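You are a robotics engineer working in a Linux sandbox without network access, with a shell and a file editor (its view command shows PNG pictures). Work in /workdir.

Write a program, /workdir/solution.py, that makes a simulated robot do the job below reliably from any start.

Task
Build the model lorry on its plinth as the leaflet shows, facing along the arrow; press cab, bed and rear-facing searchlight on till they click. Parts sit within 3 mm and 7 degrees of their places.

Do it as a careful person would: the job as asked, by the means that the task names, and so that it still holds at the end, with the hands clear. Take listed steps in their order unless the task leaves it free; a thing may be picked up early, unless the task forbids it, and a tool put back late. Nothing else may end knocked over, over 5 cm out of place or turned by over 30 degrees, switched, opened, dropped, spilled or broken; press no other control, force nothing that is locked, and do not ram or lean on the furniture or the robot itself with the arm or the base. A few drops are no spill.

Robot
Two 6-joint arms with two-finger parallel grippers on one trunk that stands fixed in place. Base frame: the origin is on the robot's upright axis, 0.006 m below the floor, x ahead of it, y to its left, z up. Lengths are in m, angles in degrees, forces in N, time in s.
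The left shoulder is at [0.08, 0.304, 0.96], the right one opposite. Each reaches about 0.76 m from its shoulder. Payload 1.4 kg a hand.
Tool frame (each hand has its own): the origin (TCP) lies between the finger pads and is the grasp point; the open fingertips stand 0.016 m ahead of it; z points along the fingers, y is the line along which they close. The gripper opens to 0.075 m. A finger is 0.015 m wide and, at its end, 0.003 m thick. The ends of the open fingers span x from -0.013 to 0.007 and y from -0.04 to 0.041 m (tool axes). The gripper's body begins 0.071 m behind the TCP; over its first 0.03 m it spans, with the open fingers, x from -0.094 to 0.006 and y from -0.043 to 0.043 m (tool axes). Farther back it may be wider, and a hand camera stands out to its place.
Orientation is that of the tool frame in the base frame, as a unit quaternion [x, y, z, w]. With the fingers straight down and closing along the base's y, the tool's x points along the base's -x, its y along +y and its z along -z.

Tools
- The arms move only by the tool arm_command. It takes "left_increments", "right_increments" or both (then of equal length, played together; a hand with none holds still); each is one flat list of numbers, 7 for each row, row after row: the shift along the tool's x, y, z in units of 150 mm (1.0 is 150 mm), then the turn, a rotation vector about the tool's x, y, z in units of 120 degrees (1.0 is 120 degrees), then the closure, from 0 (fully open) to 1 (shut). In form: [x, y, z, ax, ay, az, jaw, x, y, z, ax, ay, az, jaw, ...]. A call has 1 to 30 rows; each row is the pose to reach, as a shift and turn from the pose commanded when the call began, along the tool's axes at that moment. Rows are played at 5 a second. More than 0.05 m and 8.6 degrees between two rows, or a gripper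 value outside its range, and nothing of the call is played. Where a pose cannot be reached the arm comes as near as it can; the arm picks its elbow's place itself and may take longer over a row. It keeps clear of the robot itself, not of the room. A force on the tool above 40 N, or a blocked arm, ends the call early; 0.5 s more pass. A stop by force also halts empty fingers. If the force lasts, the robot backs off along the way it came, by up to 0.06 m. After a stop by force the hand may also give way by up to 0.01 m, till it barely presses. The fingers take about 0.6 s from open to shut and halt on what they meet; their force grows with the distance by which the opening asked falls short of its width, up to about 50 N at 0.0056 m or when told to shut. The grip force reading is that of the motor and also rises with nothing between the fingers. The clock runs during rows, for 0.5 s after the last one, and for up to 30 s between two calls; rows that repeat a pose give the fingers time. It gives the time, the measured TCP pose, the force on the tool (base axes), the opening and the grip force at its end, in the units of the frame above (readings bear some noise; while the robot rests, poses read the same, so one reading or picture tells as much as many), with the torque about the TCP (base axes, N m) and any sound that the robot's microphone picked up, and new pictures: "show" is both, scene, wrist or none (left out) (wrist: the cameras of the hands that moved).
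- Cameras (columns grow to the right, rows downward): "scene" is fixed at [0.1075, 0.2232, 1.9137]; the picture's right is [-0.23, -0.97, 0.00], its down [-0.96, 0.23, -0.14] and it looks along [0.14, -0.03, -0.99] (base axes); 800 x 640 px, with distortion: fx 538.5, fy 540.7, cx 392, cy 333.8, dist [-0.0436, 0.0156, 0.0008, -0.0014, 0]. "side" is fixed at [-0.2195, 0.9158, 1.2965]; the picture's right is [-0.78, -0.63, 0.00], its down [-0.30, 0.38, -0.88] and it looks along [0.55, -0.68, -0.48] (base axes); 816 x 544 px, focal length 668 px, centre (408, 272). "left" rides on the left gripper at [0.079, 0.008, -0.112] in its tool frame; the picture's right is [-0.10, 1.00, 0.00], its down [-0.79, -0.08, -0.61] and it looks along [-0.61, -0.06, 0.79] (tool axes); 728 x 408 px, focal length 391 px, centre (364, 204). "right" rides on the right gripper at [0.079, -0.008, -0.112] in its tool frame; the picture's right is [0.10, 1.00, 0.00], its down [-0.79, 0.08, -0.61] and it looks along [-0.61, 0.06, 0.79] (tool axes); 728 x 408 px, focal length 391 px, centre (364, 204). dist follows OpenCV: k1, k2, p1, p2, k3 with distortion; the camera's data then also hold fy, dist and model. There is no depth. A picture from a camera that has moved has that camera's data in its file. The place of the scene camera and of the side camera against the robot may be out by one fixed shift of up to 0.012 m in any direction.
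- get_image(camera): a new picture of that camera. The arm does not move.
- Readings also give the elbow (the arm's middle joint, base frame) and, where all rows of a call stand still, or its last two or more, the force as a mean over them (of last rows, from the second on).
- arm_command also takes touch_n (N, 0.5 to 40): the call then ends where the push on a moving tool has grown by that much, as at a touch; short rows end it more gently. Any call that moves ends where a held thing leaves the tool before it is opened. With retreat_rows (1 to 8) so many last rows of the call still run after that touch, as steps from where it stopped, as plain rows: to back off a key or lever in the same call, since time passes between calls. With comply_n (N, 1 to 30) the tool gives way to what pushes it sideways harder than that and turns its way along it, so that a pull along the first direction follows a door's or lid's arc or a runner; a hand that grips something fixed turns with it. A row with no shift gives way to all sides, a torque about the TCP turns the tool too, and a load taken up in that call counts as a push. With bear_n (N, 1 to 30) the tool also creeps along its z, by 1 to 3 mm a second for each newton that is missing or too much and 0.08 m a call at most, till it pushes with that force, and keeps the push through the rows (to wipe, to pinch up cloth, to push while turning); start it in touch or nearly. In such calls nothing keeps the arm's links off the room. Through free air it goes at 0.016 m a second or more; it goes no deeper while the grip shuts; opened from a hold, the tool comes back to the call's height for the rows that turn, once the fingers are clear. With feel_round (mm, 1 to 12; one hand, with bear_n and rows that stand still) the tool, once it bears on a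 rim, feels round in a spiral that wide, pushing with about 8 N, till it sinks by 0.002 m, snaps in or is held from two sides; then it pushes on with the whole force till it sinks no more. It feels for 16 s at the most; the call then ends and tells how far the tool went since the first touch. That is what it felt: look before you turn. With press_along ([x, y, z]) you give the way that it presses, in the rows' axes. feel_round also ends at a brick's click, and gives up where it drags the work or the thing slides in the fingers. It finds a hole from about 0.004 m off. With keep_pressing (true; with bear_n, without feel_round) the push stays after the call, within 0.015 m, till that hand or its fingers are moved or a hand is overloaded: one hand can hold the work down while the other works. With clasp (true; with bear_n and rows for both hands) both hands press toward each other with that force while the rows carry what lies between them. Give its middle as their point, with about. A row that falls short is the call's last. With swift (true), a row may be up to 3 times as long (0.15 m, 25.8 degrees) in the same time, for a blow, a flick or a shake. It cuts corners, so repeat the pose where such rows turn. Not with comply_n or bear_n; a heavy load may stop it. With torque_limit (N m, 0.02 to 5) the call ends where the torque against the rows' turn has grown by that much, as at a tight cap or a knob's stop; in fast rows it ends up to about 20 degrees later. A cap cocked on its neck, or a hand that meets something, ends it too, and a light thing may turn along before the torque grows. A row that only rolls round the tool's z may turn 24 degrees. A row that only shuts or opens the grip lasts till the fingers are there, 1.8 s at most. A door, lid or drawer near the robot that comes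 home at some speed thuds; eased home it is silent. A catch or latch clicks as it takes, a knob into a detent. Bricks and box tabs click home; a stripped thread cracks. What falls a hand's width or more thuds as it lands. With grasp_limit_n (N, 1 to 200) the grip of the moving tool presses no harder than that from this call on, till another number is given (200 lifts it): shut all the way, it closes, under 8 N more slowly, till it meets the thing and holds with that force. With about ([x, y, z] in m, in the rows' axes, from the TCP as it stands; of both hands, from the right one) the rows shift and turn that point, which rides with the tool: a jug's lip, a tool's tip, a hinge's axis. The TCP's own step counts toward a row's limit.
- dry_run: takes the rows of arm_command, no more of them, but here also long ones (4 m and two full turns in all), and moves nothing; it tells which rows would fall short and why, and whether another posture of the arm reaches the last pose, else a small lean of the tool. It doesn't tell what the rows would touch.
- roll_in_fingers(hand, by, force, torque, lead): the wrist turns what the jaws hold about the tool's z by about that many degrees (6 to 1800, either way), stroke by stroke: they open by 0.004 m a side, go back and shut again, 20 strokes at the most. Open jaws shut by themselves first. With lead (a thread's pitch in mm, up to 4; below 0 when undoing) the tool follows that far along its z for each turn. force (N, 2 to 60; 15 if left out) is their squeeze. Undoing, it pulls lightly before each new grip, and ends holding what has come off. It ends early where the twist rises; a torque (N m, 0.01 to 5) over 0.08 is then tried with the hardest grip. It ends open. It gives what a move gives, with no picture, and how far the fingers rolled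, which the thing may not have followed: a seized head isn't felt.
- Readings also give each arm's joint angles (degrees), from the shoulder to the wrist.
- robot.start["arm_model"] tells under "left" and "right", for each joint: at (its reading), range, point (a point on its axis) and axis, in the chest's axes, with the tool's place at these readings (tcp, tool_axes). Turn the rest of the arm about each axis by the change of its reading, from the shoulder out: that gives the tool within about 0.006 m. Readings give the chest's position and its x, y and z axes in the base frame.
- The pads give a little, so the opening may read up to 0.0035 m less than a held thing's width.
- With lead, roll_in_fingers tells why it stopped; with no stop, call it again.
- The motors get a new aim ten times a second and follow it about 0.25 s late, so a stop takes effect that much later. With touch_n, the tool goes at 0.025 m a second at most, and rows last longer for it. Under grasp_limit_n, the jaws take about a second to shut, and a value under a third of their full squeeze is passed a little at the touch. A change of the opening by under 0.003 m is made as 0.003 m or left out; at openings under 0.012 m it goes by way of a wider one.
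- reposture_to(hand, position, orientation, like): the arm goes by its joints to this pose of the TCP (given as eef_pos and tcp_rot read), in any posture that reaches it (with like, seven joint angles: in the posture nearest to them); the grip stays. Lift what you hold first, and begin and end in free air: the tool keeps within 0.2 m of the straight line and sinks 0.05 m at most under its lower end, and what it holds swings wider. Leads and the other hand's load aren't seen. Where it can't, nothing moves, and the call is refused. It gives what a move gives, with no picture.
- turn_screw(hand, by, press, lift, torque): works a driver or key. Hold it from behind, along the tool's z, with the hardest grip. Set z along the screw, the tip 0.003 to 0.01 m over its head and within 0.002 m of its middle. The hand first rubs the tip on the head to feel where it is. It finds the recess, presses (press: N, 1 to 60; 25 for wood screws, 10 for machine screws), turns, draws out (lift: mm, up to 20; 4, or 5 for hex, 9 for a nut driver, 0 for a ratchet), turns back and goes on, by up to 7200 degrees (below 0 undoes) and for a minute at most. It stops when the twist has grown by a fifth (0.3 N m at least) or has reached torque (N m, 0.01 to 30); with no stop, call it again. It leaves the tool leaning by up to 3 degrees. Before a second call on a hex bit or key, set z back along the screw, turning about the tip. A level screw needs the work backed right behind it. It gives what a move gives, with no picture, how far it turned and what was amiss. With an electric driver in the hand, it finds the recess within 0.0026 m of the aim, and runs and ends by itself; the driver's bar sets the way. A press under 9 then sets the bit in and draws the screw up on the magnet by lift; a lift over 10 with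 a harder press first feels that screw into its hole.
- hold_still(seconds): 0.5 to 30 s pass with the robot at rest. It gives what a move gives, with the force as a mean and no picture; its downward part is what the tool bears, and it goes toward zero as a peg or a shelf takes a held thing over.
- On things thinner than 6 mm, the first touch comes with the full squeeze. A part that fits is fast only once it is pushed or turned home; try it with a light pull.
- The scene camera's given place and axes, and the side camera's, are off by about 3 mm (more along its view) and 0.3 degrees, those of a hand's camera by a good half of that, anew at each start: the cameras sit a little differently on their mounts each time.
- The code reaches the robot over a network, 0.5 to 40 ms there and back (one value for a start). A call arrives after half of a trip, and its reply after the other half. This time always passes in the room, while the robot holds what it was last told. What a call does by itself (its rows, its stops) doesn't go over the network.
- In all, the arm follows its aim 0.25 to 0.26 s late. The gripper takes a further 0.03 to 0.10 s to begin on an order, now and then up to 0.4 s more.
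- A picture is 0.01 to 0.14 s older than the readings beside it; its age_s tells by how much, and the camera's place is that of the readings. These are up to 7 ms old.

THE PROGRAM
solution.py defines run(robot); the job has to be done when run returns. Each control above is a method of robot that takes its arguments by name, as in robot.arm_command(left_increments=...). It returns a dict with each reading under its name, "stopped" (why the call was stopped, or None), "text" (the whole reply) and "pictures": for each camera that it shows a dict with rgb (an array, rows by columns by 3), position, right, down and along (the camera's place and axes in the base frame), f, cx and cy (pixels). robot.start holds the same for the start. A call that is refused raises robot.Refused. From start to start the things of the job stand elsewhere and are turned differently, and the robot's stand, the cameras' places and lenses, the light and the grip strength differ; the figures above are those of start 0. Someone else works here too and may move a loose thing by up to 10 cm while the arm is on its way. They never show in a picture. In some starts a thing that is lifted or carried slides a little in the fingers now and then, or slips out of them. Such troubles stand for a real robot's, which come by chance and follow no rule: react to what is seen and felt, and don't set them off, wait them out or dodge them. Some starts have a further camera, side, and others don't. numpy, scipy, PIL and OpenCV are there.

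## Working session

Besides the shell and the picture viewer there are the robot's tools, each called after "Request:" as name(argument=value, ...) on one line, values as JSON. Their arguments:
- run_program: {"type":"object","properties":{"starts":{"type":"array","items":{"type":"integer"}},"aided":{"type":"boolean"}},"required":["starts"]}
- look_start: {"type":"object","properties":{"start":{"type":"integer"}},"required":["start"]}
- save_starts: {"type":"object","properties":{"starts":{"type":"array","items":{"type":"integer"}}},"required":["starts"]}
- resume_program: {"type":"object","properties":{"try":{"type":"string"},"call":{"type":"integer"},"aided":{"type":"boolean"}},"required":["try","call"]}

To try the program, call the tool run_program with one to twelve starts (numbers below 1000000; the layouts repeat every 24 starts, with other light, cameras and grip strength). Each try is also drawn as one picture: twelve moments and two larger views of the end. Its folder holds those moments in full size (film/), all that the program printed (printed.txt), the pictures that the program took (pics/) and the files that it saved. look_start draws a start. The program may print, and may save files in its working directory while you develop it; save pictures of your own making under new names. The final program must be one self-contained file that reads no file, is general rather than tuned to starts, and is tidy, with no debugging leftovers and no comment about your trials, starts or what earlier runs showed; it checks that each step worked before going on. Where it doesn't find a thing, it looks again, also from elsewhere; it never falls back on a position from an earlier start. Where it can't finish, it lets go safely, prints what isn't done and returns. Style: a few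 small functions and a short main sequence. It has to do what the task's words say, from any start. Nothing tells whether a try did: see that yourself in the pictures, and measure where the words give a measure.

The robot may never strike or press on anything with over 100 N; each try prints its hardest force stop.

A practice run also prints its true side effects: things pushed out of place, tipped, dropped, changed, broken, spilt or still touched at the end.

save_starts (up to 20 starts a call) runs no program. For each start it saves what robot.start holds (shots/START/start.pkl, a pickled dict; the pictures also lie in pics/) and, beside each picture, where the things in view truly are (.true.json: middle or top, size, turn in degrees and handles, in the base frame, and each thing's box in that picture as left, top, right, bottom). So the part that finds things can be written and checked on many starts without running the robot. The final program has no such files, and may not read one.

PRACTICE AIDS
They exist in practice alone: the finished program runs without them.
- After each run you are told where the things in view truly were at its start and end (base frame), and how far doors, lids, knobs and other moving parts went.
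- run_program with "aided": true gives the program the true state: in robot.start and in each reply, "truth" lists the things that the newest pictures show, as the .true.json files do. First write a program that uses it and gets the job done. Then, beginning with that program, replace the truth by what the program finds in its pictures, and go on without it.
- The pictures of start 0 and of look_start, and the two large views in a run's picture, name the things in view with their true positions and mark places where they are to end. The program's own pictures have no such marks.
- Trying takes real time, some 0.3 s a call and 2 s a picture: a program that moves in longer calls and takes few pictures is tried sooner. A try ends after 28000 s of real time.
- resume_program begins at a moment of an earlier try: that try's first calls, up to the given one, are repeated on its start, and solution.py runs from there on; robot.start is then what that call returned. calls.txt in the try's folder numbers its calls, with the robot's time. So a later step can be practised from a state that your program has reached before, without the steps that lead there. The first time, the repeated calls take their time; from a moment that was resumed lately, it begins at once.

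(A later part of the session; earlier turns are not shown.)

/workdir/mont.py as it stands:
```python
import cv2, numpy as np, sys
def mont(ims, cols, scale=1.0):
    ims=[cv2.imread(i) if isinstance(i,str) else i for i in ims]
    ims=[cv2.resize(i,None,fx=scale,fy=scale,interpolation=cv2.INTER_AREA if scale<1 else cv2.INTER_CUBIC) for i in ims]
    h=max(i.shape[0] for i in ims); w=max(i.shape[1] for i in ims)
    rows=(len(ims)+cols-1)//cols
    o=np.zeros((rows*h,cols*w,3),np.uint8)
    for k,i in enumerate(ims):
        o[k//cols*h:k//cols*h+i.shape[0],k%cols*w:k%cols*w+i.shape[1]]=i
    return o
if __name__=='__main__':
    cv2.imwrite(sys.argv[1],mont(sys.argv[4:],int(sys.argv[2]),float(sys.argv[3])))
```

```bash
cd /workdir && cat src/b_parts.py && cat src/c_vision.py && cat dev.py
```

```text
TABLE = np.array([0.92, 0.92, 0.92])
GREEN, WOOD, BLACK, IRON = (0.42, 0.56, 0.35), (1.08, 0.9, 0.68), (0.24, 0.24, 0.24), (0.33, 0.33, 0.32)
FELT, BROWN, OAK, GREY = (0.76, 0.72, 0.65), (0.6, 0.4, 0.33), (0.82, 0.6, 0.4), (0.68, 0.72, 0.72)
WHITE, CREAM, BRASS, GLASS, RED = (1.2, 1.2, 1.2), (1.15, 1.13, 0.98), (0.9, 0.7, 0.35), (0.95, 1.08, 1.2), (0.9, 0.3, 0.28)
# ---------------------------------------------------------------- seeing

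class Picture:
    """An image with the table scaled to white, and the pose T of its camera."""

    def __init__(self, data):
        axes = np.array([data["right"], data["down"], data["along"]]).T
        self.T = pose(Rotation.from_matrix(axes).as_matrix(), 1000 * np.array(data["position"]))
        self.f = np.array([data["f"], data.get("fy", data["f"])])
        self.centre = np.array([data["cx"], data["cy"]]) - 0.5
        self.dist = np.array(data.get("dist", np.zeros(5)), float)
        rgb = np.asarray(data["rgb"], np.float32)
        few = cv2.blur(rgb, (5, 5))[::6, ::6].reshape(-1, 3)
        pale = few[few.min(1) >= 0.86 * few.max(1)]
        pale = pale[np.argsort(pale.sum(1))] if len(pale) > 100 else few[np.argsort(few.sum(1))]
        pale = pale[pale.sum(1) >= 0.75 * pale[int(0.93 * len(pale))].sum()]
        self.rgb = rgb / np.maximum(np.median(pale, 0), 1)

    @property
    def eye(self):
        return self.T[:3, 3]

    def distort(self, p):
        k1, k2, p1, p2, k3 = self.dist
        x, y, r2 = p[..., 0], p[..., 1], (p * p).sum(-1)
        gain = 1 + r2 * (k1 + r2 * (k2 + r2 * k3))
        return np.stack([x * gain + 2 * p1 * x * y + p2 * (r2 + 2 * x * x),
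                         y * gain + 2 * p2 * x * y + p1 * (r2 + 2 * y * y)], -1)

    def project(self, points):
        p = apply(inv(self.T), points)
        p = p[..., :2] / np.maximum(p[..., 2:], 1)
        return (self.distort(p) if self.dist.any() else p) * self.f + self.centre

    def rays(self, pixels):
        p = seen = (np.asarray(pixels, float) - self.centre) / self.f
        for _ in range(4 * self.dist.any()):
            p = p + seen - self.distort(p)
        rays = np.concatenate([p, np.ones_like(p[..., :1])], -1) @ self.T[:3, :3].T
        return rays / norm(rays, axis=-1, keepdims=True)

    def on_level(self, pixels, z):
        rays = self.rays(pixels)
        return self.eye + rays * (z - self.eye[2]) / np.minimum(rays[..., 2:], -1e-3)

    def inside(self, pixels, margin=4):
        return ((pixels > margin) & (pixels < np.array(self.rgb.shape[1::-1]) - 1 - margin)).all(-1)

    def sample(self, pixels):
        return cv2.remap(self.rgb, pixels.astype(np.float32), None, cv2.INTER_CUBIC, borderMode=cv2.BORDER_REPLICATE)


def tone(rgb):
    """Brightness and two hues, scaled so that one material varies by about 1 in each."""
    r, g, b = np.moveaxis(np.log(np.maximum(rgb, 0) + 0.1), -1, 0)
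    return np.stack([(r + g + b) / 0.9, (r - g) / 0.09, (r + g - 2 * b) / 0.28], -1).astype(np.float32)


def likeness(a, b):
    return 1 / (1 + ((a - b) ** 2).sum(-1) / 4) ** 2


def outline(picture, bodies, others, most=700):
    """Points on the bodies' visible edges, the normals in the picture and the colours on either side."""
    edges = []
    for shape, T in bodies:
        front = shape.sides @ np.r_[apply(inv(T), picture.eye), 1] > 0
        sharp = (shape.sides[:, 0, :3] * shape.sides[:, 1, :3]).sum(1) < 0.5
        edges.append(apply(T, shape.edges[(front[:, 0] != front[:, 1]) | (front[:, 0] & sharp)]))
    edges = np.concatenate(edges)
    ends = edges - picture.eye
    ends /= norm(ends, axis=2, keepdims=True)
    run = np.r_[0, np.cumsum(norm(ends[:, 1] - ends[:, 0], axis=1) * picture.f[0] + 1e-9)]
    at = np.interp(np.arange(0.5, run[-1], max(1.5, run[-1] / most / 3)), run, np.arange(len(run)))
    along = np.diff(edges[at.astype(int)], axis=1)[:, 0]
    points = edges[at.astype(int), 0] + along * (at % 1)[:, None]
    pixels = picture.project(points)
    keep = picture.inside(pixels)
    reach = norm(points[keep] - picture.eye, axis=1)
    keep[keep] = cast(bodies + others, picture.eye, (points[keep] - picture.eye) / reach[:, None])[0] > reach - 0.4
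    points, pixels, along = points[keep], pixels[keep], along[keep]
    tangent = picture.project(points + 0.1 * along / norm(along, axis=1)[:, None]) - pixels
    normal = tangent[:, ::-1] * (1, -1) / (norm(tangent, axis=1)[:, None] + 1e-12)
    beside = np.concatenate([pixels - 1.2 * normal, pixels + 1.2 * normal])
    colours = cast(bodies + others, picture.eye, picture.rays(beside))[1].reshape(2, -1, 3)
    keep = norm(tone(colours[0]) - tone(colours[1]), axis=1) > 0.7
    return points[keep], normal[keep], colours[:, keep]


def edge_scores(picture, pixels, normal, colours, reach):
    """How well each place along the normals matches the expected edge, and the exact offsets of the peaks."""
    steps = np.arange(-reach - 2, reach + 3)
    line = pixels[:, None] + steps[:, None] * normal[:, None]
    aside = (normal[:, ::-1] * (1, -1))[:, None]
    seen = sum(picture.sample(line + k * aside) for k in (-1, 0, 1)) / 3
    change = colours[1] - colours[0]
    size = norm(change, axis=1)[:, None]
    slope = np.einsum("nkc,nc->nk", seen[:, 2:] - seen[:, :-2], change / size)
    a, b, c = slope[:, :-2], slope[:, 1:-1], slope[:, 2:]
    tones = tone(seen)
    match = [0.15 + 0.85 * likeness(t, tone(k)[:, None]) for t, k in zip((tones[:, :-4], tones[:, 4:]), colours)]
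    score = np.clip((b - 0.015) / (0.35 * size + 0.03), 0, 1) * match[0] * match[1] * ((b >= a) & (b > c))
    return score, steps[2:-2] + np.clip((c - a) / np.maximum(2 * (2 * b - a - c), 1e-6), -0.5, 0.5)


def edge_motion(picture, points, normal, pivot):
    """Pixels that each edge point moves along its normal for a step about the pivot."""
    here = picture.project(points)
    slide = np.stack([((picture.project(points + 0.1 * axis) - here) * normal).sum(1) * 10 for axis in (X, Y, Z)], 1)
    return np.c_[slide, np.cross(points - pivot, slide)]


class Fit:
    """Refines the pose T of rigidly joined (shape, pose in T) members from the edges in a picture."""
    TRIALS = np.random.default_rng(1).normal(size=(1500, 6)) * np.linspace(0, 1.3, 1500)[:, None] ** 0.5

    def __init__(self, picture, members, guess, cov, others=(), reaches=(10, 4), start=None):
        self.T, self.cov, self.score, self.count = guess if start is None else start, cov, 0.0, 0
        self.info = np.zeros((6, 6))
        for reach in reaches:
            points, normal, colours = outline(picture, [(s, self.T @ T) for s, T in members], list(others))
            if len(points) < 12:
                self.score = 0.0
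                return
            score, offset = edge_scores(picture, picture.project(points), normal, colours, reach)
            J = edge_motion(picture, points, normal, self.T[:3, 3])
            step = self.best_trial(J, score, cov, reach) if reach > 5 else np.zeros(6)
            self.descend(J, score, offset, step, between(guess, self.T), np.linalg.inv(cov), reach)

    def best_trial(self, J, score, cov, reach):
        trials = self.TRIALS @ np.linalg.cholesky(cov).T
        J, score = J[::len(J) // 250 + 1], score[::len(J) // 250 + 1]
        trials *= min(1, 0.6 * reach / np.std(J @ trials.T))
        wide = cv2.GaussianBlur(cv2.dilate(np.pad(score, ((0, 0), (4, 4))), np.ones((1, 3))), (7, 1), 1.2)
        index = np.clip(np.rint(trials @ J.T).astype(int) + reach + 4, 0, 2 * reach + 8)
        return trials[wide[np.arange(len(J)), index].sum(1).argmax()]

    def descend(self, J, score, offset, step, strayed, prior, reach):
        rows = np.arange(len(J))
        for width in np.geomspace(min(reach / 2.5, 3), 0.8, 8):
            miss = offset - (J @ step)[:, None]
            vote = score / (1 + (miss / width) ** 2) ** 2
            best = vote.argmax(1)
            weight = vote[rows, best] * min(1, 300 / len(J))
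            self.info = (J.T * weight) @ J
            self.cov = np.linalg.inv(self.info + prior)
            step = self.cov @ ((J.T * weight) @ offset[rows, best] - prior @ strayed)
        self.T, self.count = nudged(self.T, step), len(J)
        self.score = np.minimum(3 * (score / (1 + (miss / 1.2) ** 4)).max(1), 1).mean()


import glob,pickle,sys,time
from mont import mont
for f in sorted(glob.glob('/workdir/src/[a-y]_*.py')): exec(compile(open(f).read(),f,'exec'))
np.set_printoptions(precision=2,suppress=True,linewidth=170)
def load(run): return pickle.load(open(sorted(glob.glob(f'/workdir/runs/{run}*/log.pkl'),key=len)[0],'rb'))
def overlay(p,bodies,others=(),scale=3,crop=True,flip=True,pad=25,size=None):
    pts,n,c=outline(p,list(bodies),list(others),most=1500); uv=p.project(pts)
    H,W=p.rgb.shape[:2]
    if crop and len(uv): x0,y0=np.maximum(uv.min(0)-pad,0).astype(int); x1,y1=np.minimum(uv.max(0)+pad,[W,H]).astype(int)
    else: x0,y0,x1,y1=0,0,W,H
    if size: scale=min(size[0]/(x1-x0),size[1]/(y1-y0))
    im=cv2.resize(np.clip(np.maximum(p.rgb[y0:y1,x0:x1,::-1],0)**.8*215,0,255).astype(np.uint8),None,fx=scale,fy=scale,interpolation=cv2.INTER_CUBIC)
    for u,v in (uv-[x0,y0]+.5)*scale-.5: cv2.circle(im,(int(round(u*8)),int(round(v*8))),5,(0,0,255),-1,cv2.LINE_AA,3)
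    return im[::-1,::-1].copy() if flip else im
```

```bash
cd /workdir && cat pm.py && cat dims.json && cat base0.py
```

```text
from dev import *
import json,os
D=json.load(open('dims.json')) if os.path.exists('dims.json') else {}
USED=[]
class P:
    def __init__(s,n): s.n=n
    def __call__(s,k,v=None):
        k=s.n+'.'+k
        if k not in D: D[k]=v
        if k not in USED: USED.append(k)
        return D[k]
def plinth():
    V=P('plinth'); h=V('h',12)
    S=[rounded(both(V('L',139)),both(V('W',67)),(-h,-.2),V('r',2),BROWN),box(both(V('fl',135)),both(V('fw',63)),(-.2,0),FELT)]
    for x in (V('x1',80),V('x2',-37),V('x1')-164):
        for s in (1,-1):
            S+=[box(both(V('cl',17),x),(s*V('cy0',50.5),s*V('cy1',54.5)),(0,V('ch',3)),WOOD)]
            S+=[box((x+k*V('cx0',13),x+k*V('cx1',17)),(s*V('cy2',35),s*V('cy0')),(0,V('ch2',3)),WOOD) for k in (1,-1)]
    y=V('ay',41.5)
    S+=[box((V('a0',-5),V('a1',25)),both(V('aw',4.5),y),(0,.1),WHITE),prism([(V('a1'),y-V('ah',10)),(V('a1'),y+V('ah')),(V('a2',47),y)],(0,.1),WHITE)]
    S+=[box((s*139,s*V('tab',161)),both(V('tw',12)),(-h,2-h),(.8,.8,.84)) for s in (1,-1)]
    return Shape(S)
def axle():
    V=P('axle'); S=[lathe([(V('r',6),-V('c0',27)),(V('r'),V('c0'))],IRON,turn(X,90))]
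    for s in (1,-1):
        T=turn(X,90*s); a,b,c,R=V('t0',34),49,V('tc',3),V('R',21)
        S+=[lathe([(V('cr',10),V('c0')),(V('cr'),a)],IRON,T),lathe([(V('R2',19),a),(R,a+c),(R,b-c),(V('R2'),b)],BLACK,T),lathe([(V('hr',12),b),(V('hr'),b+.1)],GREEN,T)]
    return Shape(S)
def chassis():
    V=P('chassis'); t=V('t',12); w=V('w',25); h=V('h',8); b=V('b',1.5)
    S=[box((V('x0',-108.5),V('x1',119)),both(w),(-t,0),IRON),box((V('x1'),V('x2',125.5)),both(V('bw',40)),(V('bz0',-10),V('bz1',-3)),IRON)]
    for n,x,l,ww in (('bed',-58,31,9),('cab',V('cabx',33),9,15),('bon',76,13,8),('rad',V('radx',112.5),3.5,12)):
        S+=[tenon(both(V(n+'l',l),x),both(V(n+'w',ww)),(0,h),b,WOOD)]
    arc=[(V('f%dx'%i,x),V('f%dz'%i,z)) for i,(x,z) in enumerate([(14,-9),(50,-9),(63,4),(80,8),(97,3),(108,-9)])]
    for s in (1,-1):
        for i,(p,q) in enumerate(zip(arc,arc[1:])):
            S+=[Solid([(x,s*y,z-d) for x,z in (p,q) for y in (w if i==0 else V('fy0',26),V('fy1',50)) for d in (0,1.5)],GREEN)]
        for x in (78,-38,-86):
            S+=[box((x+V('kx',0)+k*V('k0',6.5),x+V('kx')+k*V('k1',12.5)),(s*V('ky0',15),s*V('ky1',24)),(-V('kz',26),-t),BLACK) for k in (1,-1)]
    return Shape(S)
def bonnet():
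    V=P('bonnet'); w=V('w',20);h=V('h',35.5)
    S=[rounded(both(23.5),both(w),(0,h),V('r',4),GREEN),box((V('s0',-21),V('s1',21)),both(V('sw',.8)),(h,h+.4),IRON)]
    for s in (1,-1): S+=[box(both(V('lw',.9),V('lx',0)+V('ls',4.5)*k),(s*w,s*(w+.2)),(V('l0',9),V('l1',23)),BLACK) for k in range(-3,4)]
    return Shape(S)
def radiator():
    V=P('rad'); t=V('t',7.5);h=V('h',38)
    S=[rounded(both(t),both(V('w',21)),(0,h),V('r',3),GREEN),lathe([(V('cr',3),h),(V('cr'),V('ch',40))],BRASS,shift(V('cx',0)),12),
       box((t,t+.3),both(V('gw',15)),(V('g0',4),V('g1',33)),(.5,.5,.5))]
    for s in (1,-1):
        T=shift(0,s*26,V('lz',26))@turn(Y,90)
        S+=[lathe([(V('lr',5),V('l0',1)),(V('lr'),V('l1',9))],BLACK,T,12),lathe([(V('er',4.3),V('l1')),(V('er'),V('l1')+.5)],CREAM,T,12)]
    return Shape(S)
def cab():
    V=P('cab'); l=V('l',23);w=V('w',28);h=V('h',62)
    S=[rounded(both(l),both(w),(0,h+1),V('r',3),GREEN),rounded((V('r0',-24),V('r1',27)),both(V('rw',29.5)),(h,66),V('rr',1.5),IRON),
       box((V('s0',-10),V('s1',10)),both(V('sw',16)),(-.1,0),(.15,.25,.12))]
    for s in (1,-1):
        S+=[box((V('w0',-10),V('w1',18)),(s*w,s*(w+.2)),(V('wz0',38),V('wz1',57)),GLASS),box((l,l+.2),(s*V('f0',2),s*V('f1',24)),(V('fz0',40),V('fz1',57)),GLASS)]
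        T=shift(V('sx',2),s*w,V('sz',20))@turn(X,90)
        S+=[prism([(0,V('sr',9)),(-2.9,0),(2.9,0)],both(.2),RED,T@turn(Z,72*k)) for k in range(5)]
    return Shape(S)
def bed():
    V=P('bed'); f=V('f',15);w=V('w',47);x0=-59.5;x1=59.5;hb=V('hb',54); px=V('px',28);ph=V('ph',31); k=V('k',33)
    S=[box((x0,x1),both(w),(V('f0',10),f),WOOD),box((hb,x1),both(w),(f,50),GREEN),box((V('u0',-38),V('u1',38)),both(V('uw',16)),(0,V('f0')),BLACK),
       box(both(V('pw',12),px),both(V('pw')),(f,ph),GREEN),tenon(both(V('tw',5),px),both(V('tw')),(ph,V('th',39)),1.2,WOOD),
       lathe([(V('gr',3.5),f),(V('gr'),V('gh',35)-2),(V('gr')-1.2,V('gh'))],WOOD,shift(V('gx',-18)),12)]
    for s in (1,-1):
        for a,b in ((V('y0',33.5),V('y1',36.5)),(V('y2',43.5),V('y3',46.5))):
            S+=[box((V('fx',48),hb),(s*a,s*b),(f,V('k2',33)),BLACK),box((V('x2',-49),V('rx',-41)),(s*a,s*b),(f,k),BLACK)]
        S+=[box((x0,V('x3',-47)),(s*V('y4',35),s*V('y3')),(f,k),BLACK)]
        S+=[box(x,(s*V('y5',28),s*V('y4')),(f,k),BLACK) for x in ((x0,V('x1',-56.5)),(V('x2'),V('x4',-46)))]
    return Shape(S)
def light():
    V=P('light'); b=V('b',12);bh=V('bh',12);yw=V('yw',20);yi=V('yi',17);t=V('t',6);pz=V('pz',40)
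    T=shift(V('dx',0),0,V('dz',40))@turn(Y,-V('ang',65)); r=V('dr',16); d1=V('d1',13)
    S=[rounded(both(b),both(b),(0,bh),V('r',2),GREY),box(both(t),both(yw),(V('y0',13),V('y1',16)),GREY),
       lathe([(V('dr0',14),V('d0',-13)),(V('dr1',16),V('d0')+V('dc',3)),(r,d1)],GREY,T),lathe([(16,d1),(16,d1+V('rim',1))],BRASS,T),lathe([(V('lr',14),d1),(V('lr'),d1+V('rim')+.2)],CREAM,T),
       box(both(V('s',6)),both(V('s')),(-.1,0),IRON)]
    for s in (1,-1):
        S+=[box(both(t),(s*yi,s*yw),(V('y1'),V('y2',44)),GREY),lathe([(3,yw),(3,yw+1)],BRASS,shift(0,0,pz)@turn(X,90*s),12)]
    return Shape(S)
def spare():
    V=P('spare'); c=V('c',3)
    return Shape([lathe([(V('R2',19),0),(21,c),(21,14-c),(V('R2'),14)],BLACK),lathe([(V('hr',12),-.1),(V('hr'),14.1)],GREEN),lathe([(V('o',4.5),-.2),(V('o'),14.2)],(.1,.12,.1),facets=12)])
def block():
    V=P('block'); S=[box(both(V('l',30)),both(V('w',50)),(0,V('h',8)),OAK)]
    for k,l in ((-1,50),(0,50),(1,33.5)):
        S+=[box(both(V('l')),(36*k+s*V('r0',3.2),36*k+s*V('r1',11)),(V('h'),V('rh',17)),OAK) for s in (1,-1)]
        S+=[box(both(l),both(V('t',2.5),36*k),(8,V('top',36)),GREEN)]
    return Shape(S)
{"plinth.h": 12.718242892828197, "plinth.L": 139.74336337803092, "plinth.W": 67.70258735811309, "plinth.r": 3.9427211514158267, "plinth.fl": 134.05785029303536, "plinth.fw": 62.03924719694854, "plinth.x1": 78.00523314023319, "plinth.x2": -38.011893653992374, "plinth.cl": 16.68795382017065, "plinth.cy0": 50.079225106566234, "plinth.cy1": 53.88680971492369, "plinth.ch": 3.0978383497101136, "plinth.cx0": 12.88589580337769, "plinth.cx1": 16.708843412006644, "plinth.cy2": 35.155091488054836, "plinth.ch2": 3.140553071397401, "plinth.ay": 44.00349782270494, "plinth.a0": -5.010425813309042, "plinth.a1": 24.74127726844609, "plinth.aw": 4.143779898512081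, "plinth.ah": 10.19430542781871, "plinth.a2": 45.23618311441712, "plinth.tab": 160.64960400970202, "plinth.tw": 12.473959940395849, "chassis.t": 12.743433745360733, "chassis.w": 24.88130849037666, "chassis.h": 8.48667138998871, "chassis.b": 1.4773610971158133, "chassis.x0": -111.60828966963967, "chassis.x1": 118.97769761767739, "chassis.x2": 124.33290610513829, "chassis.bw": 39.867122943148516, "chassis.bz0": -11.56328986874491, "chassis.bz1": -5.124973626838807, "chassis.cabx": 28.345515461353774, "chassis.radx": 107.5832337798126, "chassis.bedl": 30.134330946347596, "chassis.bedw": 8.016878320432149, "chassis.cabl": 8.012285659051129, "chassis.cabw": 14.065117775085, "chassis.bonl": 12.040200148725011, "chassis.bonw": 7.013590571763267, "chassis.radl": 2.5025281418302696, "chassis.radw": 11.05301437692283, "chassis.f0x": 12.21983471406453, "chassis.f0z": -7.741559621532488, "chassis.f1x": 48.52087853660104, "chassis.f1z": -7.609347164234659, "chassis.f2x": 61.267205283179436, "chassis.f2z": 4.201422687650659, "chassis.f3x": 78.56650885337275, "chassis.f3z": 9.268409015049372, "chassis.f4x": 97.06101358105217, "chassis.f4z": 5.084989556118331, "chassis.f5x": 106.57433043053544, "chassis.f5z": -5.897351271230835, "chassis.fy1": 50.16858224877643, "chassis.fy0": 25.17124464259207, "chassis.kx": 0.04143783533563458, "chassis.k0": 6.364145827581064, "chassis.k1": 13.577305655407375, "chassis.ky0": 14.659538563737312, "chassis.ky1": 25.695418462679736, "chassis.kz": 24.558520124669336, "axle.r": 5.9322477387640795, "axle.c0": 26.997878718272897, "axle.t0": 35.02919300019259, "axle.tc": 2.59086537192815, "axle.R": 20.940957392823467, "axle.cr": 9.554927843892946, "axle.R2": 18.53321516573879, "axle.hr": 14.136701816076215, "bonnet.w": 19.938693688698116, "bonnet.h": 35.68420054383004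, "bonnet.r": 5.2036995526534, "bonnet.s0": -22.014955572639234, "bonnet.s1": 22.014315361066085, "bonnet.sw": 0.8243719235119265, "bonnet.lw": 0.8072752163547415, "bonnet.lx": 0.11898819926681152, "bonnet.ls": 5.02380829709163, "bonnet.l0": 11.375155470730295, "bonnet.l1": 25.598579885821316, "rad.t": 7.092054423424054, "rad.h": 40.02204973793314, "rad.w": 21.096081989429315, "rad.r": 3.184107422951707, "rad.cr": 2.591215741315384, "rad.ch": 42.716527572768534, "rad.cx": -0.07449894345010832, "rad.gw": 14.979430210405644, "rad.g0": 5.319734011144371, "rad.g1": 33.762375327865996, "rad.lz": 25.777780092790426, "rad.lr": 5.090024868590392, "rad.l0": 1.2909603312815214, "rad.l1": 9.8329929894853, "rad.er": 4.919178348628124, "light.b": 11.187143539914443, "light.pz": 35.788774208752564, "light.dz": 35.02304903602028, "light.ang": 51.139450484144405, "light.y0": 11.665744156592169, "light.dr": 15.976376620020966, "light.dr1": 14.997950900288224, "light.t": 4.291250577989481, "cab.s0": -7.860301158199958, "cab.s1": 8.387691045528562, "cab.sw": 14.168403443726781, "light.bh": 11.358867058183243, "light.yw": 19.565816383677745, "light.yi": 16.653705145652594, "light.dx": 1.0010531230177013, "light.d1": 13.717700309746629, "light.r": 1.5795069617387636, "light.y1": 14.89691786559189, "light.dr0": 14.0, "light.d0": -15.739116189137581, "light.dc": 0.2608838108624183, "light.rim": 0.08812731313936918, "light.lr": 13.953386924073694, "light.s": 4.812108465657127, "light.y2": 40.123401574345216, "cab.l": 23.017806221793766, "cab.w": 29.05074732947335, "cab.h": 61.21532841247942, "cab.r": 3.111057850513498, "cab.r0": -24.13438743689486, "cab.r1": 27.066842158700325, "cab.rw": 29.49444582311952, "cab.rr": 2.192437518619438, "cab.w0": -10.16369035383846, "cab.w1": 16.66696171760811, "cab.wz0":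 37.90645076479219, "cab.wz1": 57.311294124418815, "cab.f0": 2.0, "cab.f1": 24.0, "cab.fz0": 40.0, "cab.fz1": 57.0, "cab.sx": 2.980605987949154, "cab.sz": 19.935211584811526, "cab.sr": 10.504604089483404, "spare.c": 2.9618965775008426, "spare.R2": 19.441061620382172, "spare.hr": 11.939338598604813, "spare.o": 4.758014185023355, "block.l": 29.92480173915739, "block.w": 49.921413734091495, "block.h": 6.173932743440643, "block.r0": 3.4591495008344864, "block.r1": 10.807733981135705, "block.rh": 15.491545701835882, "block.t": 2.556207348470065, "block.top": 33.57842187906747, "bed.f": 16.73149480371719, "bed.w": 47.249173755205696, "bed.hb": 53.84998037359372, "bed.px": 23.5191079814391, "bed.ph": 32.136952072436486, "bed.k": 32.57535295201701, "bed.f0": 7.465182206793816, "bed.u0": -38.0, "bed.u1": 38.0, "bed.uw": 16.0, "bed.pw": 11.901220635767512, "bed.tw": 4.995531504361472, "bed.th": 40.575706931408924, "bed.gr": 4.044448311258463, "bed.gh": 34.99991150688507, "bed.gx": -18.693033147745165, "bed.y0": 34.42112721706392, "bed.y1": 37.04724626945528, "bed.y2": 43.40424690051693, "bed.y3": 46.99503135201966, "bed.fx": 45.79055567173249, "bed.k2": 32.17019846314987, "bed.x2": -50.99435135038075, "bed.rx": -40.61202796435677, "bed.x3": -48.48362491339169, "bed.y4": 34.357137299692845, "bed.x1": -57.20200021465672, "bed.x4": -48.569463473660164, "bed.y5": 26.42451141014361, "fin.z0": 10.861770176868148, "fin.a0": -7.941376954053104, "fin.b0": 3.0595201038424316, "fin.t0": 3.0769864935210984, "fin.z1": -2.1127583811974646, "fin.a1": -20.981682970491743, "fin.b1": -0.7662963295298212, "fin.t1": 7.355604332162302, "fin.a2": -41.311436870341005, "fin.b2": 3.742401598843369, "fin.t2": 9.658670985897205, "fin.z3": -55.854691560020235, "fin.a3": -85.53877216250882, "fin.b3": 3.1854991860879656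, "fin.t3": 19.511494060395975, "fin.z4": -64.82123331028299}import numpy as np, cv2, pickle, os, time
from scipy.spatial.transform import Rotation as Rot
def T_(R=None,p=None):
    T=np.eye(4)
    if R is not None: T[:3,:3]=R
    if p is not None: T[:3,3]=p
    return T
def rv(v): return cv2.Rodrigues(np.asarray(v,float))[0]
def logR(R): return Rot.from_matrix(R).as_rotvec()
def Rx(a): return rv([np.radians(a),0,0])
def Ry(a): return rv([0,np.radians(a),0])
def Rz(a): return rv([0,0,np.radians(a)])
def inv(T): return T_(T[:3,:3].T,-T[:3,:3].T@T[:3,3])
DOWN=np.diag([-1.,1,-1])
class Kin:
    def __init__(s,start,side):
        m=start['arm_model'][side]; k=[0,1,3,4,5,6]
        C=T_(np.array(start['chest axes']).T,start['chest position'])
        s.at=np.radians(m['at'])[k]; s.lim=np.radians(m['range'])[k]
        s.pt=np.array(m['point'])[k]@C[:3,:3].T+C[:3,3]; s.ax=np.array(m['axis'])[k]@C[:3,:3].T
        s.ax/=np.linalg.norm(s.ax,axis=1)[:,None]
        s.T0=C@T_(Rot.from_matrix(np.array(m['tool_axes']).T).as_matrix(),m['tcp'])
    def fk(s,q,jac=False):
        T=np.eye(4); A=[];P=[]
        for i in range(6):
            A.append(T[:3,:3]@s.ax[i]);P.append(T[:3,:3]@s.pt[i]+T[:3,3])
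            R=rv(s.ax[i]*(q[i]-s.at[i])); T=T@T_(R,s.pt[i]-R@s.pt[i])
        T=T@s.T0
        if not jac: return T
        A=np.array(A);P=np.array(P)
        return T,np.vstack([np.cross(A,T[:3,3]-P).T,A.T]),P
    def ik(s,G,q,margin=2):
        q=np.array(q,float); m=np.radians(margin); W=np.array([1,1,1,.2,.2,.2])
        for it in range(60):
            T,J,_=s.fk(q,True)
            e=np.r_[G[:3,3]-T[:3,3],logR(G[:3,:3]@T[:3,:3].T)]*W
            if np.linalg.norm(e)<1e-4: break
            J=J*W[:,None]
            d=np.linalg.solve(J.T@J+1e-4*np.eye(6),J.T@e); d*=min(1,.4/np.abs(d).max())
            q=np.clip(q+d,s.lim[:,0]+m,s.lim[:,1]-m)
        return q,np.linalg.norm(e)
class Rig:
    def __init__(s,robot):
        s.r=robot; s.last=robot.start; s.log=[]
        s.kin={h:Kin(robot.start,h) for h in('left','right')}
        s.cmd={h:s.pose(h) for h in s.kin}
    def pose(s,h): return T_(Rot.from_quat(s.last[h+'_tcp_rot']).as_matrix(),s.last[h+'_eef_pos'])
    def q(s,h): return np.radians(s.last[h+'_joint angles'])[[0,1,3,4,5,6]]
    def note(s,r,tag=''):
        s.last={**s.last,**r}; s.log.append(dict(r,tag=tag,cmd={h:c.copy() for h,c in s.cmd.items()})); return r
    def move(s,h,G,jaw=0,step=.03,ang=7,hold=0,tag='',**kw):
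        A=s.cmd[h]; w=logR(A[:3,:3].T@G[:3,:3]); d=G[:3,3]-A[:3,3]
        n=int(max(1,np.ceil(np.linalg.norm(d)/step),np.ceil(np.degrees(np.linalg.norm(w))/ang)))
        P=[T_(A[:3,:3]@rv(w*k/n),A[:3,3]+d*k/n) for k in range(1,n+1)]+[G]*hold
        while P:
            c,P=P[:30],P[30:]; rows=[]
            for T in c:
                D=inv(s.cmd[h])@T; rows+=list(D[:3,3]/.15)+list(np.degrees(logR(D[:3,:3]))/120)+[jaw]
            r=s.r.arm_command(**{h+'_increments':[float(x) for x in rows]},**kw); s.cmd[h]=c[-1]
            s.note(r,tag)
            if r['stopped']: print('STOP',tag,r['text']); break
        return r
    def pic(s,cam,tag=''):
        r=s.r.get_image(camera=cam); s.note({**{k:v for k,v in s.last.items() if k!='pictures'},**r},tag); return r['pictures'][cam]
    def save(s): pickle.dump(s.log,open('log.pkl','wb'))
CAM={'left':np.array([.079,.008,-.112]),'right':np.array([.079,-.008,-.112])}
def view(h,P,az,el,dist,off=-12):
    """tool pose so that camera sees P from azimuth az (direction of looking), el deg below horizontal"""
    pitch=90-el-(37.6+off)
    R=Rz(az)@Ry(-pitch)@DOWN
    d=Rz(az)@np.array([np.cos(np.radians(el)),0,-np.sin(np.radians(el))])
    return T_(R,np.array(P)-d*dist-R@CAM[h])
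```

```bash
cd /workdir && cat ba.py cal0.py ex4.py lay.py fing.py mont.py && cat solution.py | tail -50
```

```text
from pm import *
from scipy.spatial import cKDTree
def masked(l):
    h=list(l['pictures'])[0]; return Picture(l['pictures'][h]),h
def fingers(gap):
    S=[]
    for s in (1,-1):
        S+=[Solid([(x,s*(gap/2+y),z) for x,y,z in [(6,-3,19),(-7,-3,19),(6,6,19),(-7,6,19),(9,-3,-60),(-94,-3,-60),(9,28,-60),(-94,28,-60)]],BLACK)]
    return Shape(S+[box((-94,8),both(50),(-85,-55),BLACK)])
def tool(l,h): return pose(Rotation.from_quat(l[h+'_tcp_rot']).as_matrix(),1000*np.array(l[h+'_eef_pos']))
def render(p,bodies,box_,st):
    u,v=np.meshgrid(np.arange(box_[0],box_[2],st)+(st-1)/2,np.arange(box_[1],box_[3],st)+(st-1)/2)
    d,c,w=cast(bodies,p.eye,p.rays(np.c_[u.ravel(),v.ravel()])); return c.reshape(*u.shape,3),w.reshape(u.shape)
def coarse(p,shape,T,others,rad=72,st=4):
    H,W=p.rgb.shape[:2]
    im=tone(cv2.resize(p.rgb,None,fx=1/st,fy=1/st,interpolation=cv2.INTER_AREA)); free=render(p,others,(0,0,W,H),st)[1]<0
    best=(-1e9,)
    for roll in (-5,0,5):
        T2=nudged(T,np.r_[0,0,0,p.T[:3,2]*np.radians(roll)])
        c,w=render(p,[(shape,T2)],(-rad,-rad,W+rad,H+rad),st); t=tone(c); bg=tone(TABLE)
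        m=(w>=0).astype(np.float32); f=free.astype(np.float32)
        sc=2*cv2.matchTemplate((t-bg),(im-bg)*f[...,None],cv2.TM_CCORR)-cv2.matchTemplate(((t-bg)**2).sum(-1),f,cv2.TM_CCORR)
        j,i=np.unravel_index(sc.argmax(),sc.shape)
        if sc.max()>best[0]: best=(sc.max(),T2,np.array([rad-i*st,rad-j*st]))
    _,T,d=best; c=apply(T,shape.hull.centre); uv=np.clip(p.project(c),0,[W,H]); a,b=p.rays([uv,uv+d])
    return shift(*p.eye)@pose(rot(np.cross(a,b)))@shift(*-p.eye)@T
def init(build,logs,place):
    sh=build(); out=[]
    for l in logs:
        p,h=masked(l); oth=[(fingers(l[h+'_finger_gap']*1000),tool(l,h))]
        T=coarse(p,sh,place(l),oth); C=shift(*sh.hull.centre)
        f=Fit(p,[(sh,inv(C))],T@C,spread(5,4),oth,(14,10,8,4)); out.append(dict(p=p,T=f.T@inv(C),oth=oth,l=l,h=h,score=f.score))
    print('init',np.array([o['score'] for o in out])); return out
def adjust(build,views,reaches=(7,6,5,4,3,3),fixed=(),sig=1.5):
    USED.clear(); build(); keys=[k for k in USED if k.split('.')[1] not in fixed]; v0=np.array([D[k] for k in keys],float)
    for reach in reaches:
        sh=build(); dE=[]
        for k in keys:
            D[k]+=.02; s2=build(); D[k]-=.02
            dE.append(np.concatenate([(b.points[cKDTree(b.points).query(a.edges)[1]]-a.edges)/.02 for a,b in zip(sh.solids,s2.solids)]))
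        dE=np.array(dE); dE[np.abs(dE)>8]=0; n=len(keys); H=np.eye(n)/sig**2; g=(v0-[D[k] for k in keys])/sig**2; res=[]
        for v in views:
            p=v['p']; C=shift(*sh.hull.centre); f=Fit(p,[(sh,inv(C))],v['T']@C,spread(3,2),v['oth'],(reach+2,3)); T=v['T']=f.T@inv(C); v['score']=f.score; v['fit']=f
            if f.score<.3: continue
            pts,nr,col=outline(p,[(sh,T)],v['oth']); sc,off=edge_scores(p,p.project(pts),nr,col,reach); J=edge_motion(p,pts,nr,T[:3,3])
            vote=sc/(1+(off/(reach/2.5))**2)**2; b=vote.argmax(1); r=np.arange(len(b)); w=vote[r,b]; e=off[r,b]
            q=apply(inv(T),pts); A=sh.edges[:,0];B=sh.edges[:,1]-A
            t=np.clip((q@B.T-(A*B).sum(1))/(B*B).sum(1),0,1); d2=(q*q).sum(1)[:,None]-2*q@A.T+(A*A).sum(1)-2*t*(q@B.T-(A*B).sum(1))+t*t*(B*B).sum(1)
            k=d2.argmin(1); t=t[r,k]; dp=dE[:,k,0]*(1-t)[:,None]+dE[:,k,1]*t[:,None]
            K=np.einsum('pnc,nc->np',dp,J[:,:3]@T[:3,:3]); Hjj=np.linalg.inv((J.T*w)@J+1e-3*np.eye(6)); Hkj=(K.T*w)@J
            H+=(K.T*w)@K-Hkj@Hjj@Hkj.T; g+=(K.T*w)@e-Hkj@Hjj@((J.T*w)@e); res.append(np.sqrt((w*e*e).sum()/w.sum()))
        for k,d in zip(keys,np.linalg.solve(H,g)): D[k]=float(D[k]+d)
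    sd=np.sqrt(np.diag(np.linalg.inv(H)))
    print('rms %.2f'%np.mean(res),'scores',np.array([v['score'] for v in views])); print(' '.join('%s=%.2f%s'%(k.split('.')[1],D[k],'?' if s>.3 else '') for k,s in zip(keys,sd)))
    json.dump(D,open('dims.json','w'))
def sheet(build,views,size=(460,330)): sh=build(); return [overlay(v['p'],[(sh,v['T'])],v['oth'],size=size,pad=10) for v in views]
def logs(run,*tags): return [l for l in load(run) if l.get('pictures') and l['tag'] in tags]
def truth(name,local,i=0):
    def f(l):
        t=[t for t in l['truth'] if t['name']==name][i]; return shift(*np.array(t['centre'])*1000)@turn(Z,t['yaw'])@local
    return f
from ba import *
import base0
from scipy.optimize import least_squares
st=pickle.load(open('shots/1/start.pkl','rb'))
try: obs=pickle.load(open('obs1.pkl','rb'))
except:
    L=logs('005_start1','plinth'); sh=plinth(); obs=[]
    for v in init(plinth,L,lambda l:shift(410,-31,749)@turn(Z,94)):
        f=Fit(v['p'],[(sh,np.eye(4))],v['T'],spread(8,4),v['oth'],(24,20,14,10,8,4,3)); l=v['l'];h=v['h']
        if f.score<.75: continue
        k=base0.Kin(st,h); q=np.radians(l[h+'_joint angles'])[[0,1,3,4,5,6]]; qc=k.ik(l['cmd'][h],q,0)[0]
        obs.append(dict(h=h,q=q,lag=qc-q,seen=inv(v['p'].T)@f.T,mount=inv(tool(l,h))@v['p'].T,cov=f.cov,T=f.T))
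    pickle.dump(obs,open('obs1.pkl','wb'))
K={h:base0.Kin(st,h) for h in ('left','right')}
def fk(h,q): T=K[h].fk(q); T[:3,3]*=1000; return T
def grav(h,q):
    T,J,P=K[h].fk(q,True); A=J[3:].T
    com=[(1,1.4,(P[1]+P[2])/2),(2,1.0,(P[2]+P[3])/2),(3,.45,(P[3]+P[4])/2),(4,.4,P[5]),(5,.75,apply(T,[-.04,0,-.09]))]
    return np.array([sum(A[j]@np.cross(c-P[j],[0,0,-9.81*m]) for i,m,c in com if i>=j) for j in range(6)])
if __name__=='__main__':
  for h in K:
    O=[o for o in obs if o['h']==h]; M=O[0]['mount']; P0=shift(410,-31,749)@turn(Z,94)
    for o in O: o['g']=grav(h,o['q'])
    print(h,len(O),'raw',np.std([between(P0,o['T'])*[1,1,1,57.3,57.3,57.3] for o in O],0),np.mean([between(P0,o['T'])*[1,1,1,57.3,57.3,57.3] for o in O],0))
    for use in ([1,0,0,0,0],[1,1,0,0,0],[1,0,1,0,0],[1,0,0,1,0],[1,0,0,0,1],[1,1,1,0,0],[1,1,0,1,0],[1,1,1,1,0],[1,1,1,1,1]):
        def res(x,raw=False):
            Pl=nudged(P0,np.r_[x[:3],0,0,x[3]/57.3]); Mo=nudged(M,np.r_[x[4:7],x[7:10]/57.3]); c=x[10:].reshape(-1,6)*np.array(use)[:,None]; R=[]
            for o in O:
                dq=np.radians(c[0]+c[1]*o['g']+c[2]*np.sign(o['lag'])+c[3]*np.tanh(o['g']/.05)+c[4]*(o['q']-O[0]['q']))
                R.append(between(Pl,fk(h,o['q']+dq)@Mo@o['seen'])*[1,1,1,57.3,57.3,57.3])
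            if raw: return np.array(R)
            return np.r_[(np.array(R)/[.5,.5,.5,.15,.15,.15]).ravel(),x[:3]/10,x[4:7]/2,x[7:10]/.2,x[10:]/3]
        x=least_squares(res,np.zeros(40)).x
        print(use,res(x,True).std(0),x[:10])
        if sum(use)!=2: print(x[10:].reshape(-1,6)[np.array(use)>0])
def fineq(g,h):
    k=g.kin[h]; q0=g.q(h); T,J,P=k.fk(q0,True); M=g.pose(h)
    Je=np.zeros((3,6)); Je[:,:2]=np.cross(J[3:,:2].T,P[2]-P[:2]).T
    A=np.vstack([np.eye(6)/np.radians(.03),J[:3]/7e-5,J[3:]/np.radians(.04),Je/5e-5])
    b=np.r_[np.zeros(6),(M[:3,3]-T[:3,3])/7e-5,logR(M[:3,:3]@T[:3,:3].T)/np.radians(.04),(np.array(g.last[h+'_elbow'])-P[2])/5e-5]
    return q0+np.linalg.lstsq(A,b,rcond=None)[0]
def play(g,h,qs,**kw):
    rows=[]
    for q in qs:
        T=g.kin[h].fk(q); D=inv(g.cmd[h])@T; rows+=list(D[:3,3]/.15)+list(np.degrees(logR(D[:3,:3]))/120)+[0]
    r=g.r.arm_command(**{h+'_increments':[float(x) for x in rows]},**kw); g.cmd[h]=T; g.last=r
    if r['stopped']: print(r['stopped'])
def run(robot):
    g=Rig(robot); h='right'; k=g.kin[h]
    sid={.3056:1,.3318:2,.3672:9,.3141:16}[robot.start['left_eef_pos'][0]]
    g.move('left',T_(DOWN,[.25,.5,.95]))
    q0=k.ik(T_(DOWN,[.42,-.15,.88]),g.q(h))[0]; g.move(h,k.fk(q0))
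    rng=np.random.default_rng(sid); out=[]
    S=np.radians([.4,1.9,1.15,.95,.85,.7])
    for mode in ('step','pulse','pulse2','back'):
      for i in range(70):
        q=fineq(g,h); s=np.where(rng.normal(size=6)*.01>q-q0,1,-1)
        prev=k.ik(g.cmd[h],q,0)[0]-q
        if mode=='step': A=s*(S+np.radians(rng.uniform(-.4,1,6))); qs=[q+A,q+A]
        if mode=='pulse': A=s*(S*rng.uniform(1,1.7,6)+np.radians(rng.uniform(0,.4,6))); qs=[q,q+A,q]
        if mode=='pulse2': A=s*(S*rng.uniform(1.1,1.9,6)+np.radians(rng.uniform(0,.3,6))); qs=[q,q+A,q-s*S*.5,q]
        if mode=='back': A=s*(S*.6+np.radians(rng.uniform(0,.4,6))); B=A-s*(1.2*S+np.radians(1.2)); qs=[q+B,q+B,q+(A+B)/2,q+A,q+A]
        try: play(g,h,qs)
        except robot.Refused as e: print(e); continue
        out.append((mode,prev,A,fineq(g,h)-q,q,g.last[h+'_wrist_force']+g.last[h+'_torque'],qs[-1]-fineq(g,h),g.last['time']))
    pickle.dump(out,open('fr.pkl','wb'))
import json,glob,pickle,numpy as np
def things(s):
    out=[]
    for f in sorted(glob.glob(f'shots/{s}/pics/*.true.json')):
        for t in json.load(open(f))['things']:
            if not any(o['name']==t['name'] and o['centre']==t['centre'] for o in out): out.append(t)
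    return out
if __name__=='__main__':
  names=['lorry chassis','model radiator','lorry bonnet','spare wheel','lorry cab','lorry bed','searchlight','slotted block','leaflet']
  print(names)
  for s in range(24):
    T=things(s)
    row=[]
    for n in names:
        t=[t for t in T if t['name']==n]
        if not t: row.append('-'); continue
        t=t[0]
        row.append('%d,%d,%d'%(t['centre'][0]*100,t['centre'][1]*100,t['yaw'])+(('t%d'%t['tilt']) if t['tilt']>3 else ''))
    print(s,'z%.3f'%[t for t in T if t['name']=='wheel axle'][0]['foot_top_z'][0],' | '.join(row))
  import collections
  sz=collections.defaultdict(set)
  for s in range(24):
    for t in things(s): sz[t['name']].add(tuple(t['size']))
  print(dict(sz))
from ba import *
def hand(gap):
    V=P('fin'); S=[]
    secs=[(V('z0',16),V('a0',-3.5),V('b0',3),V('t0',2)),(V('z1',-5),V('a1',-20),V('b1',4),V('t1',6)),(-30,V('a2',-48),V('b2',5),V('t2',13)),(V('z3',-50),V('a3',-93),V('b3',6),V('t3',21))]
    secs+=[(V('z4',-60),)+secs[-1][1:]]
    for s in (1,-1):
        for A,B in zip(secs,secs[1:]): S+=[Solid([(x,s*(gap/2+y),z) for z,a,b,t in (A,B) for x in (a,b) for y in (0,t)],BLACK)]
    return Shape(S)
if __name__=='__main__':
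    views=[]; b=lambda:hand(75)
    for l in logs('005_start9','grip'):
        if l['left_finger_gap']<.07: continue
        p,h=masked(l); oth=[(fingers(75),tool(l,h))]; T=tool(l,'left')
        sh=Shape(b().solids+[box((-85,2),both(43),(-80,-60),BLACK),lathe([(28,-160),(28,-80)],BLACK,shift(-44))])
        T=coarse(p,sh,T,oth,48,2); f=Fit(p,[(b(),np.eye(4))],T,spread(3,2),oth,(8,6,4)); views.append(dict(p=p,T=f.T,oth=oth+[(Shape(sh.solids[-2:]),f.T)]))
    n=len(views)
    for s in range(0,24,2):
        st=pickle.load(open(f'shots/{s}/start.pkl','rb'))
        for h in ('left','right'):
            p=Picture(st['pictures'][h]); T=tool(st,h); f=Fit(p,[(b(),np.eye(4))],T,spread(2,.2),[],(14,10,4))
            views.append(dict(p=p,T=f.T,T0=T,oth=[(Shape([box((-85,8),both(70),(-80,-52),BLACK)]),T)]))
    adjust(b,views,(12,12,10,8,6,5,4,3),sig=3)
    E=np.array([between(np.eye(4),inv(v['T0'])@v['T'])*[1,1,1,57.3,57.3,57.3] for v in views[n:]]); print(E[::2].mean(0),E[1::2].mean(0),E.std(0))
    cv2.imwrite('v/a.png',np.vstack([mont(sheet(b,views[:4],(400,300))+[np.zeros((1,400,3),np.uint8)],4)[:300],mont(sheet(b,views[n:n+2],(800,400))+[np.zeros((1,800,3),np.uint8)],2)[:380]]))
import cv2, numpy as np, sys
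def mont(ims, cols, scale=1.0):
    ims=[cv2.imread(i) if isinstance(i,str) else i for i in ims]
    ims=[cv2.resize(i,None,fx=scale,fy=scale,interpolation=cv2.INTER_AREA if scale<1 else cv2.INTER_CUBIC) for i in ims]
    h=max(i.shape[0] for i in ims); w=max(i.shape[1] for i in ims)
    rows=(len(ims)+cols-1)//cols
    o=np.zeros((rows*h,cols*w,3),np.uint8)
    for k,i in enumerate(ims):
        o[k//cols*h:k//cols*h+i.shape[0],k%cols*w:k%cols*w+i.shape[1]]=i
    return o
if __name__=='__main__':
    cv2.imwrite(sys.argv[1],mont(sys.argv[4:],int(sys.argv[2]),float(sys.argv[3])))
        while P:
            c,P=P[:30],P[30:]; rows=[]
            for T in c:
                D=inv(s.cmd[h])@T; rows+=list(D[:3,3]/.15)+list(np.degrees(logR(D[:3,:3]))/120)+[jaw]
            r=s.r.arm_command(**{h+'_increments':[float(x) for x in rows]},**kw); s.cmd[h]=c[-1]
            s.note(r,tag)
            if r['stopped']: print('STOP',tag,r['text']); break
        return r
    def pic(s,cam,tag=''):
        r=s.r.get_image(camera=cam); s.note({**{k:v for k,v in s.last.items() if k!='pictures'},**r},tag); return r['pictures'][cam]
    def save(s): pickle.dump(s.log,open('log.pkl','wb'))
CAM={'left':np.array([.079,.008,-.112]),'right':np.array([.079,-.008,-.112])}
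def view(h,P,az,el,dist,off=-12):
    """tool pose so that camera sees P from azimuth az (direction of looking), el deg below horizontal"""
    pitch=90-el-(37.6+off)
    R=Rz(az)@Ry(-pitch)@DOWN
    d=Rz(az)@np.array([np.cos(np.radians(el)),0,-np.sin(np.radians(el))])
    return T_(R,np.array(P)-d*dist-R@CAM[h])
def fineq(g,h):
    k=g.kin[h]; q0=g.q(h); T,J,P=k.fk(q0,True); M=g.pose(h)
    Je=np.zeros((3,6)); Je[:,:2]=np.cross(J[3:,:2].T,P[2]-P[:2]).T
    A=np.vstack([np.eye(6)/np.radians(.03),J[:3]/7e-5,J[3:]/np.radians(.04),Je/5e-5])
    b=np.r_[np.zeros(6),(M[:3,3]-T[:3,3])/7e-5,logR(M[:3,:3]@T[:3,:3].T)/np.radians(.04),(np.array(g.last[h+'_elbow'])-P[2])/5e-5]
    return q0+np.linalg.lstsq(A,b,rcond=None)[0]
def play(g,h,qs,**kw):
    rows=[]
    for q in qs:
        T=g.kin[h].fk(q); D=inv(g.cmd[h])@T; rows+=list(D[:3,3]/.15)+list(np.degrees(logR(D[:3,:3]))/120)+[0]
    r=g.r.arm_command(**{h+'_increments':[float(x) for x in rows]},**kw); g.cmd[h]=T; g.last=r
    if r['stopped']: print(r['stopped'])
def run(robot):
    g=Rig(robot); h='right'; k=g.kin[h]
    sid={.3056:1,.3318:2,.3672:9,.3141:16}[robot.start['left_eef_pos'][0]]
    g.move('left',T_(DOWN,[.25,.5,.95]))
    q0=k.ik(T_(DOWN,[.42,-.15,.88]),g.q(h))[0]; g.move(h,k.fk(q0))
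    out=[]
    S=np.array([.4,1.9,1.15,.95,.85,.7])
    def go(tag,ds,**kw):
        play(g,h,[q0+np.radians(d) for d in ds],**kw); out.append((tag,np.array(ds[-1]),np.degrees(fineq(g,h)-q0),g.last[h+'_wrist_force']+g.last[h+'_torque'],g.last['time']))
    rng=np.random.default_rng(0)
    go('c',[S*np.array([1,1,-1,1,1,1])*a for a in (1.3,0,-1.3,0,1.1,0,-1,0)])
    def rec():
        g.last=robot.hold_still(seconds=1); out[-1]=out[-1]+(g.last[h+'_mean force'],np.degrees(fineq(g,h)-q0),g.last[h+'_eef_pos'])
    for i in range(25): go('zero',[np.zeros(6)]); rec()
    for i in range(25): go('tiny',[rng.normal(size=6)*.002]); rec()
    for i in range(25): go('small1',[np.eye(6)[2]*.3*(-1)**i]); rec()
    for i in range(25): go('small4',[np.eye(6)[2]*.3*(-1)**i]*4); rec()
    for i in range(25): go('tiny4',[np.eye(6)[2]*.3*(-1)**i+rng.normal(size=6)*.005 for _ in range(4)]); rec()
    for i in range(25): go('big',[np.eye(6)[2]*a*(-1)**i for a in (-1,0,1,1.5,2,2.5,3,3)]); rec()
    pickle.dump(out,open('fr.pkl','wb'))
```

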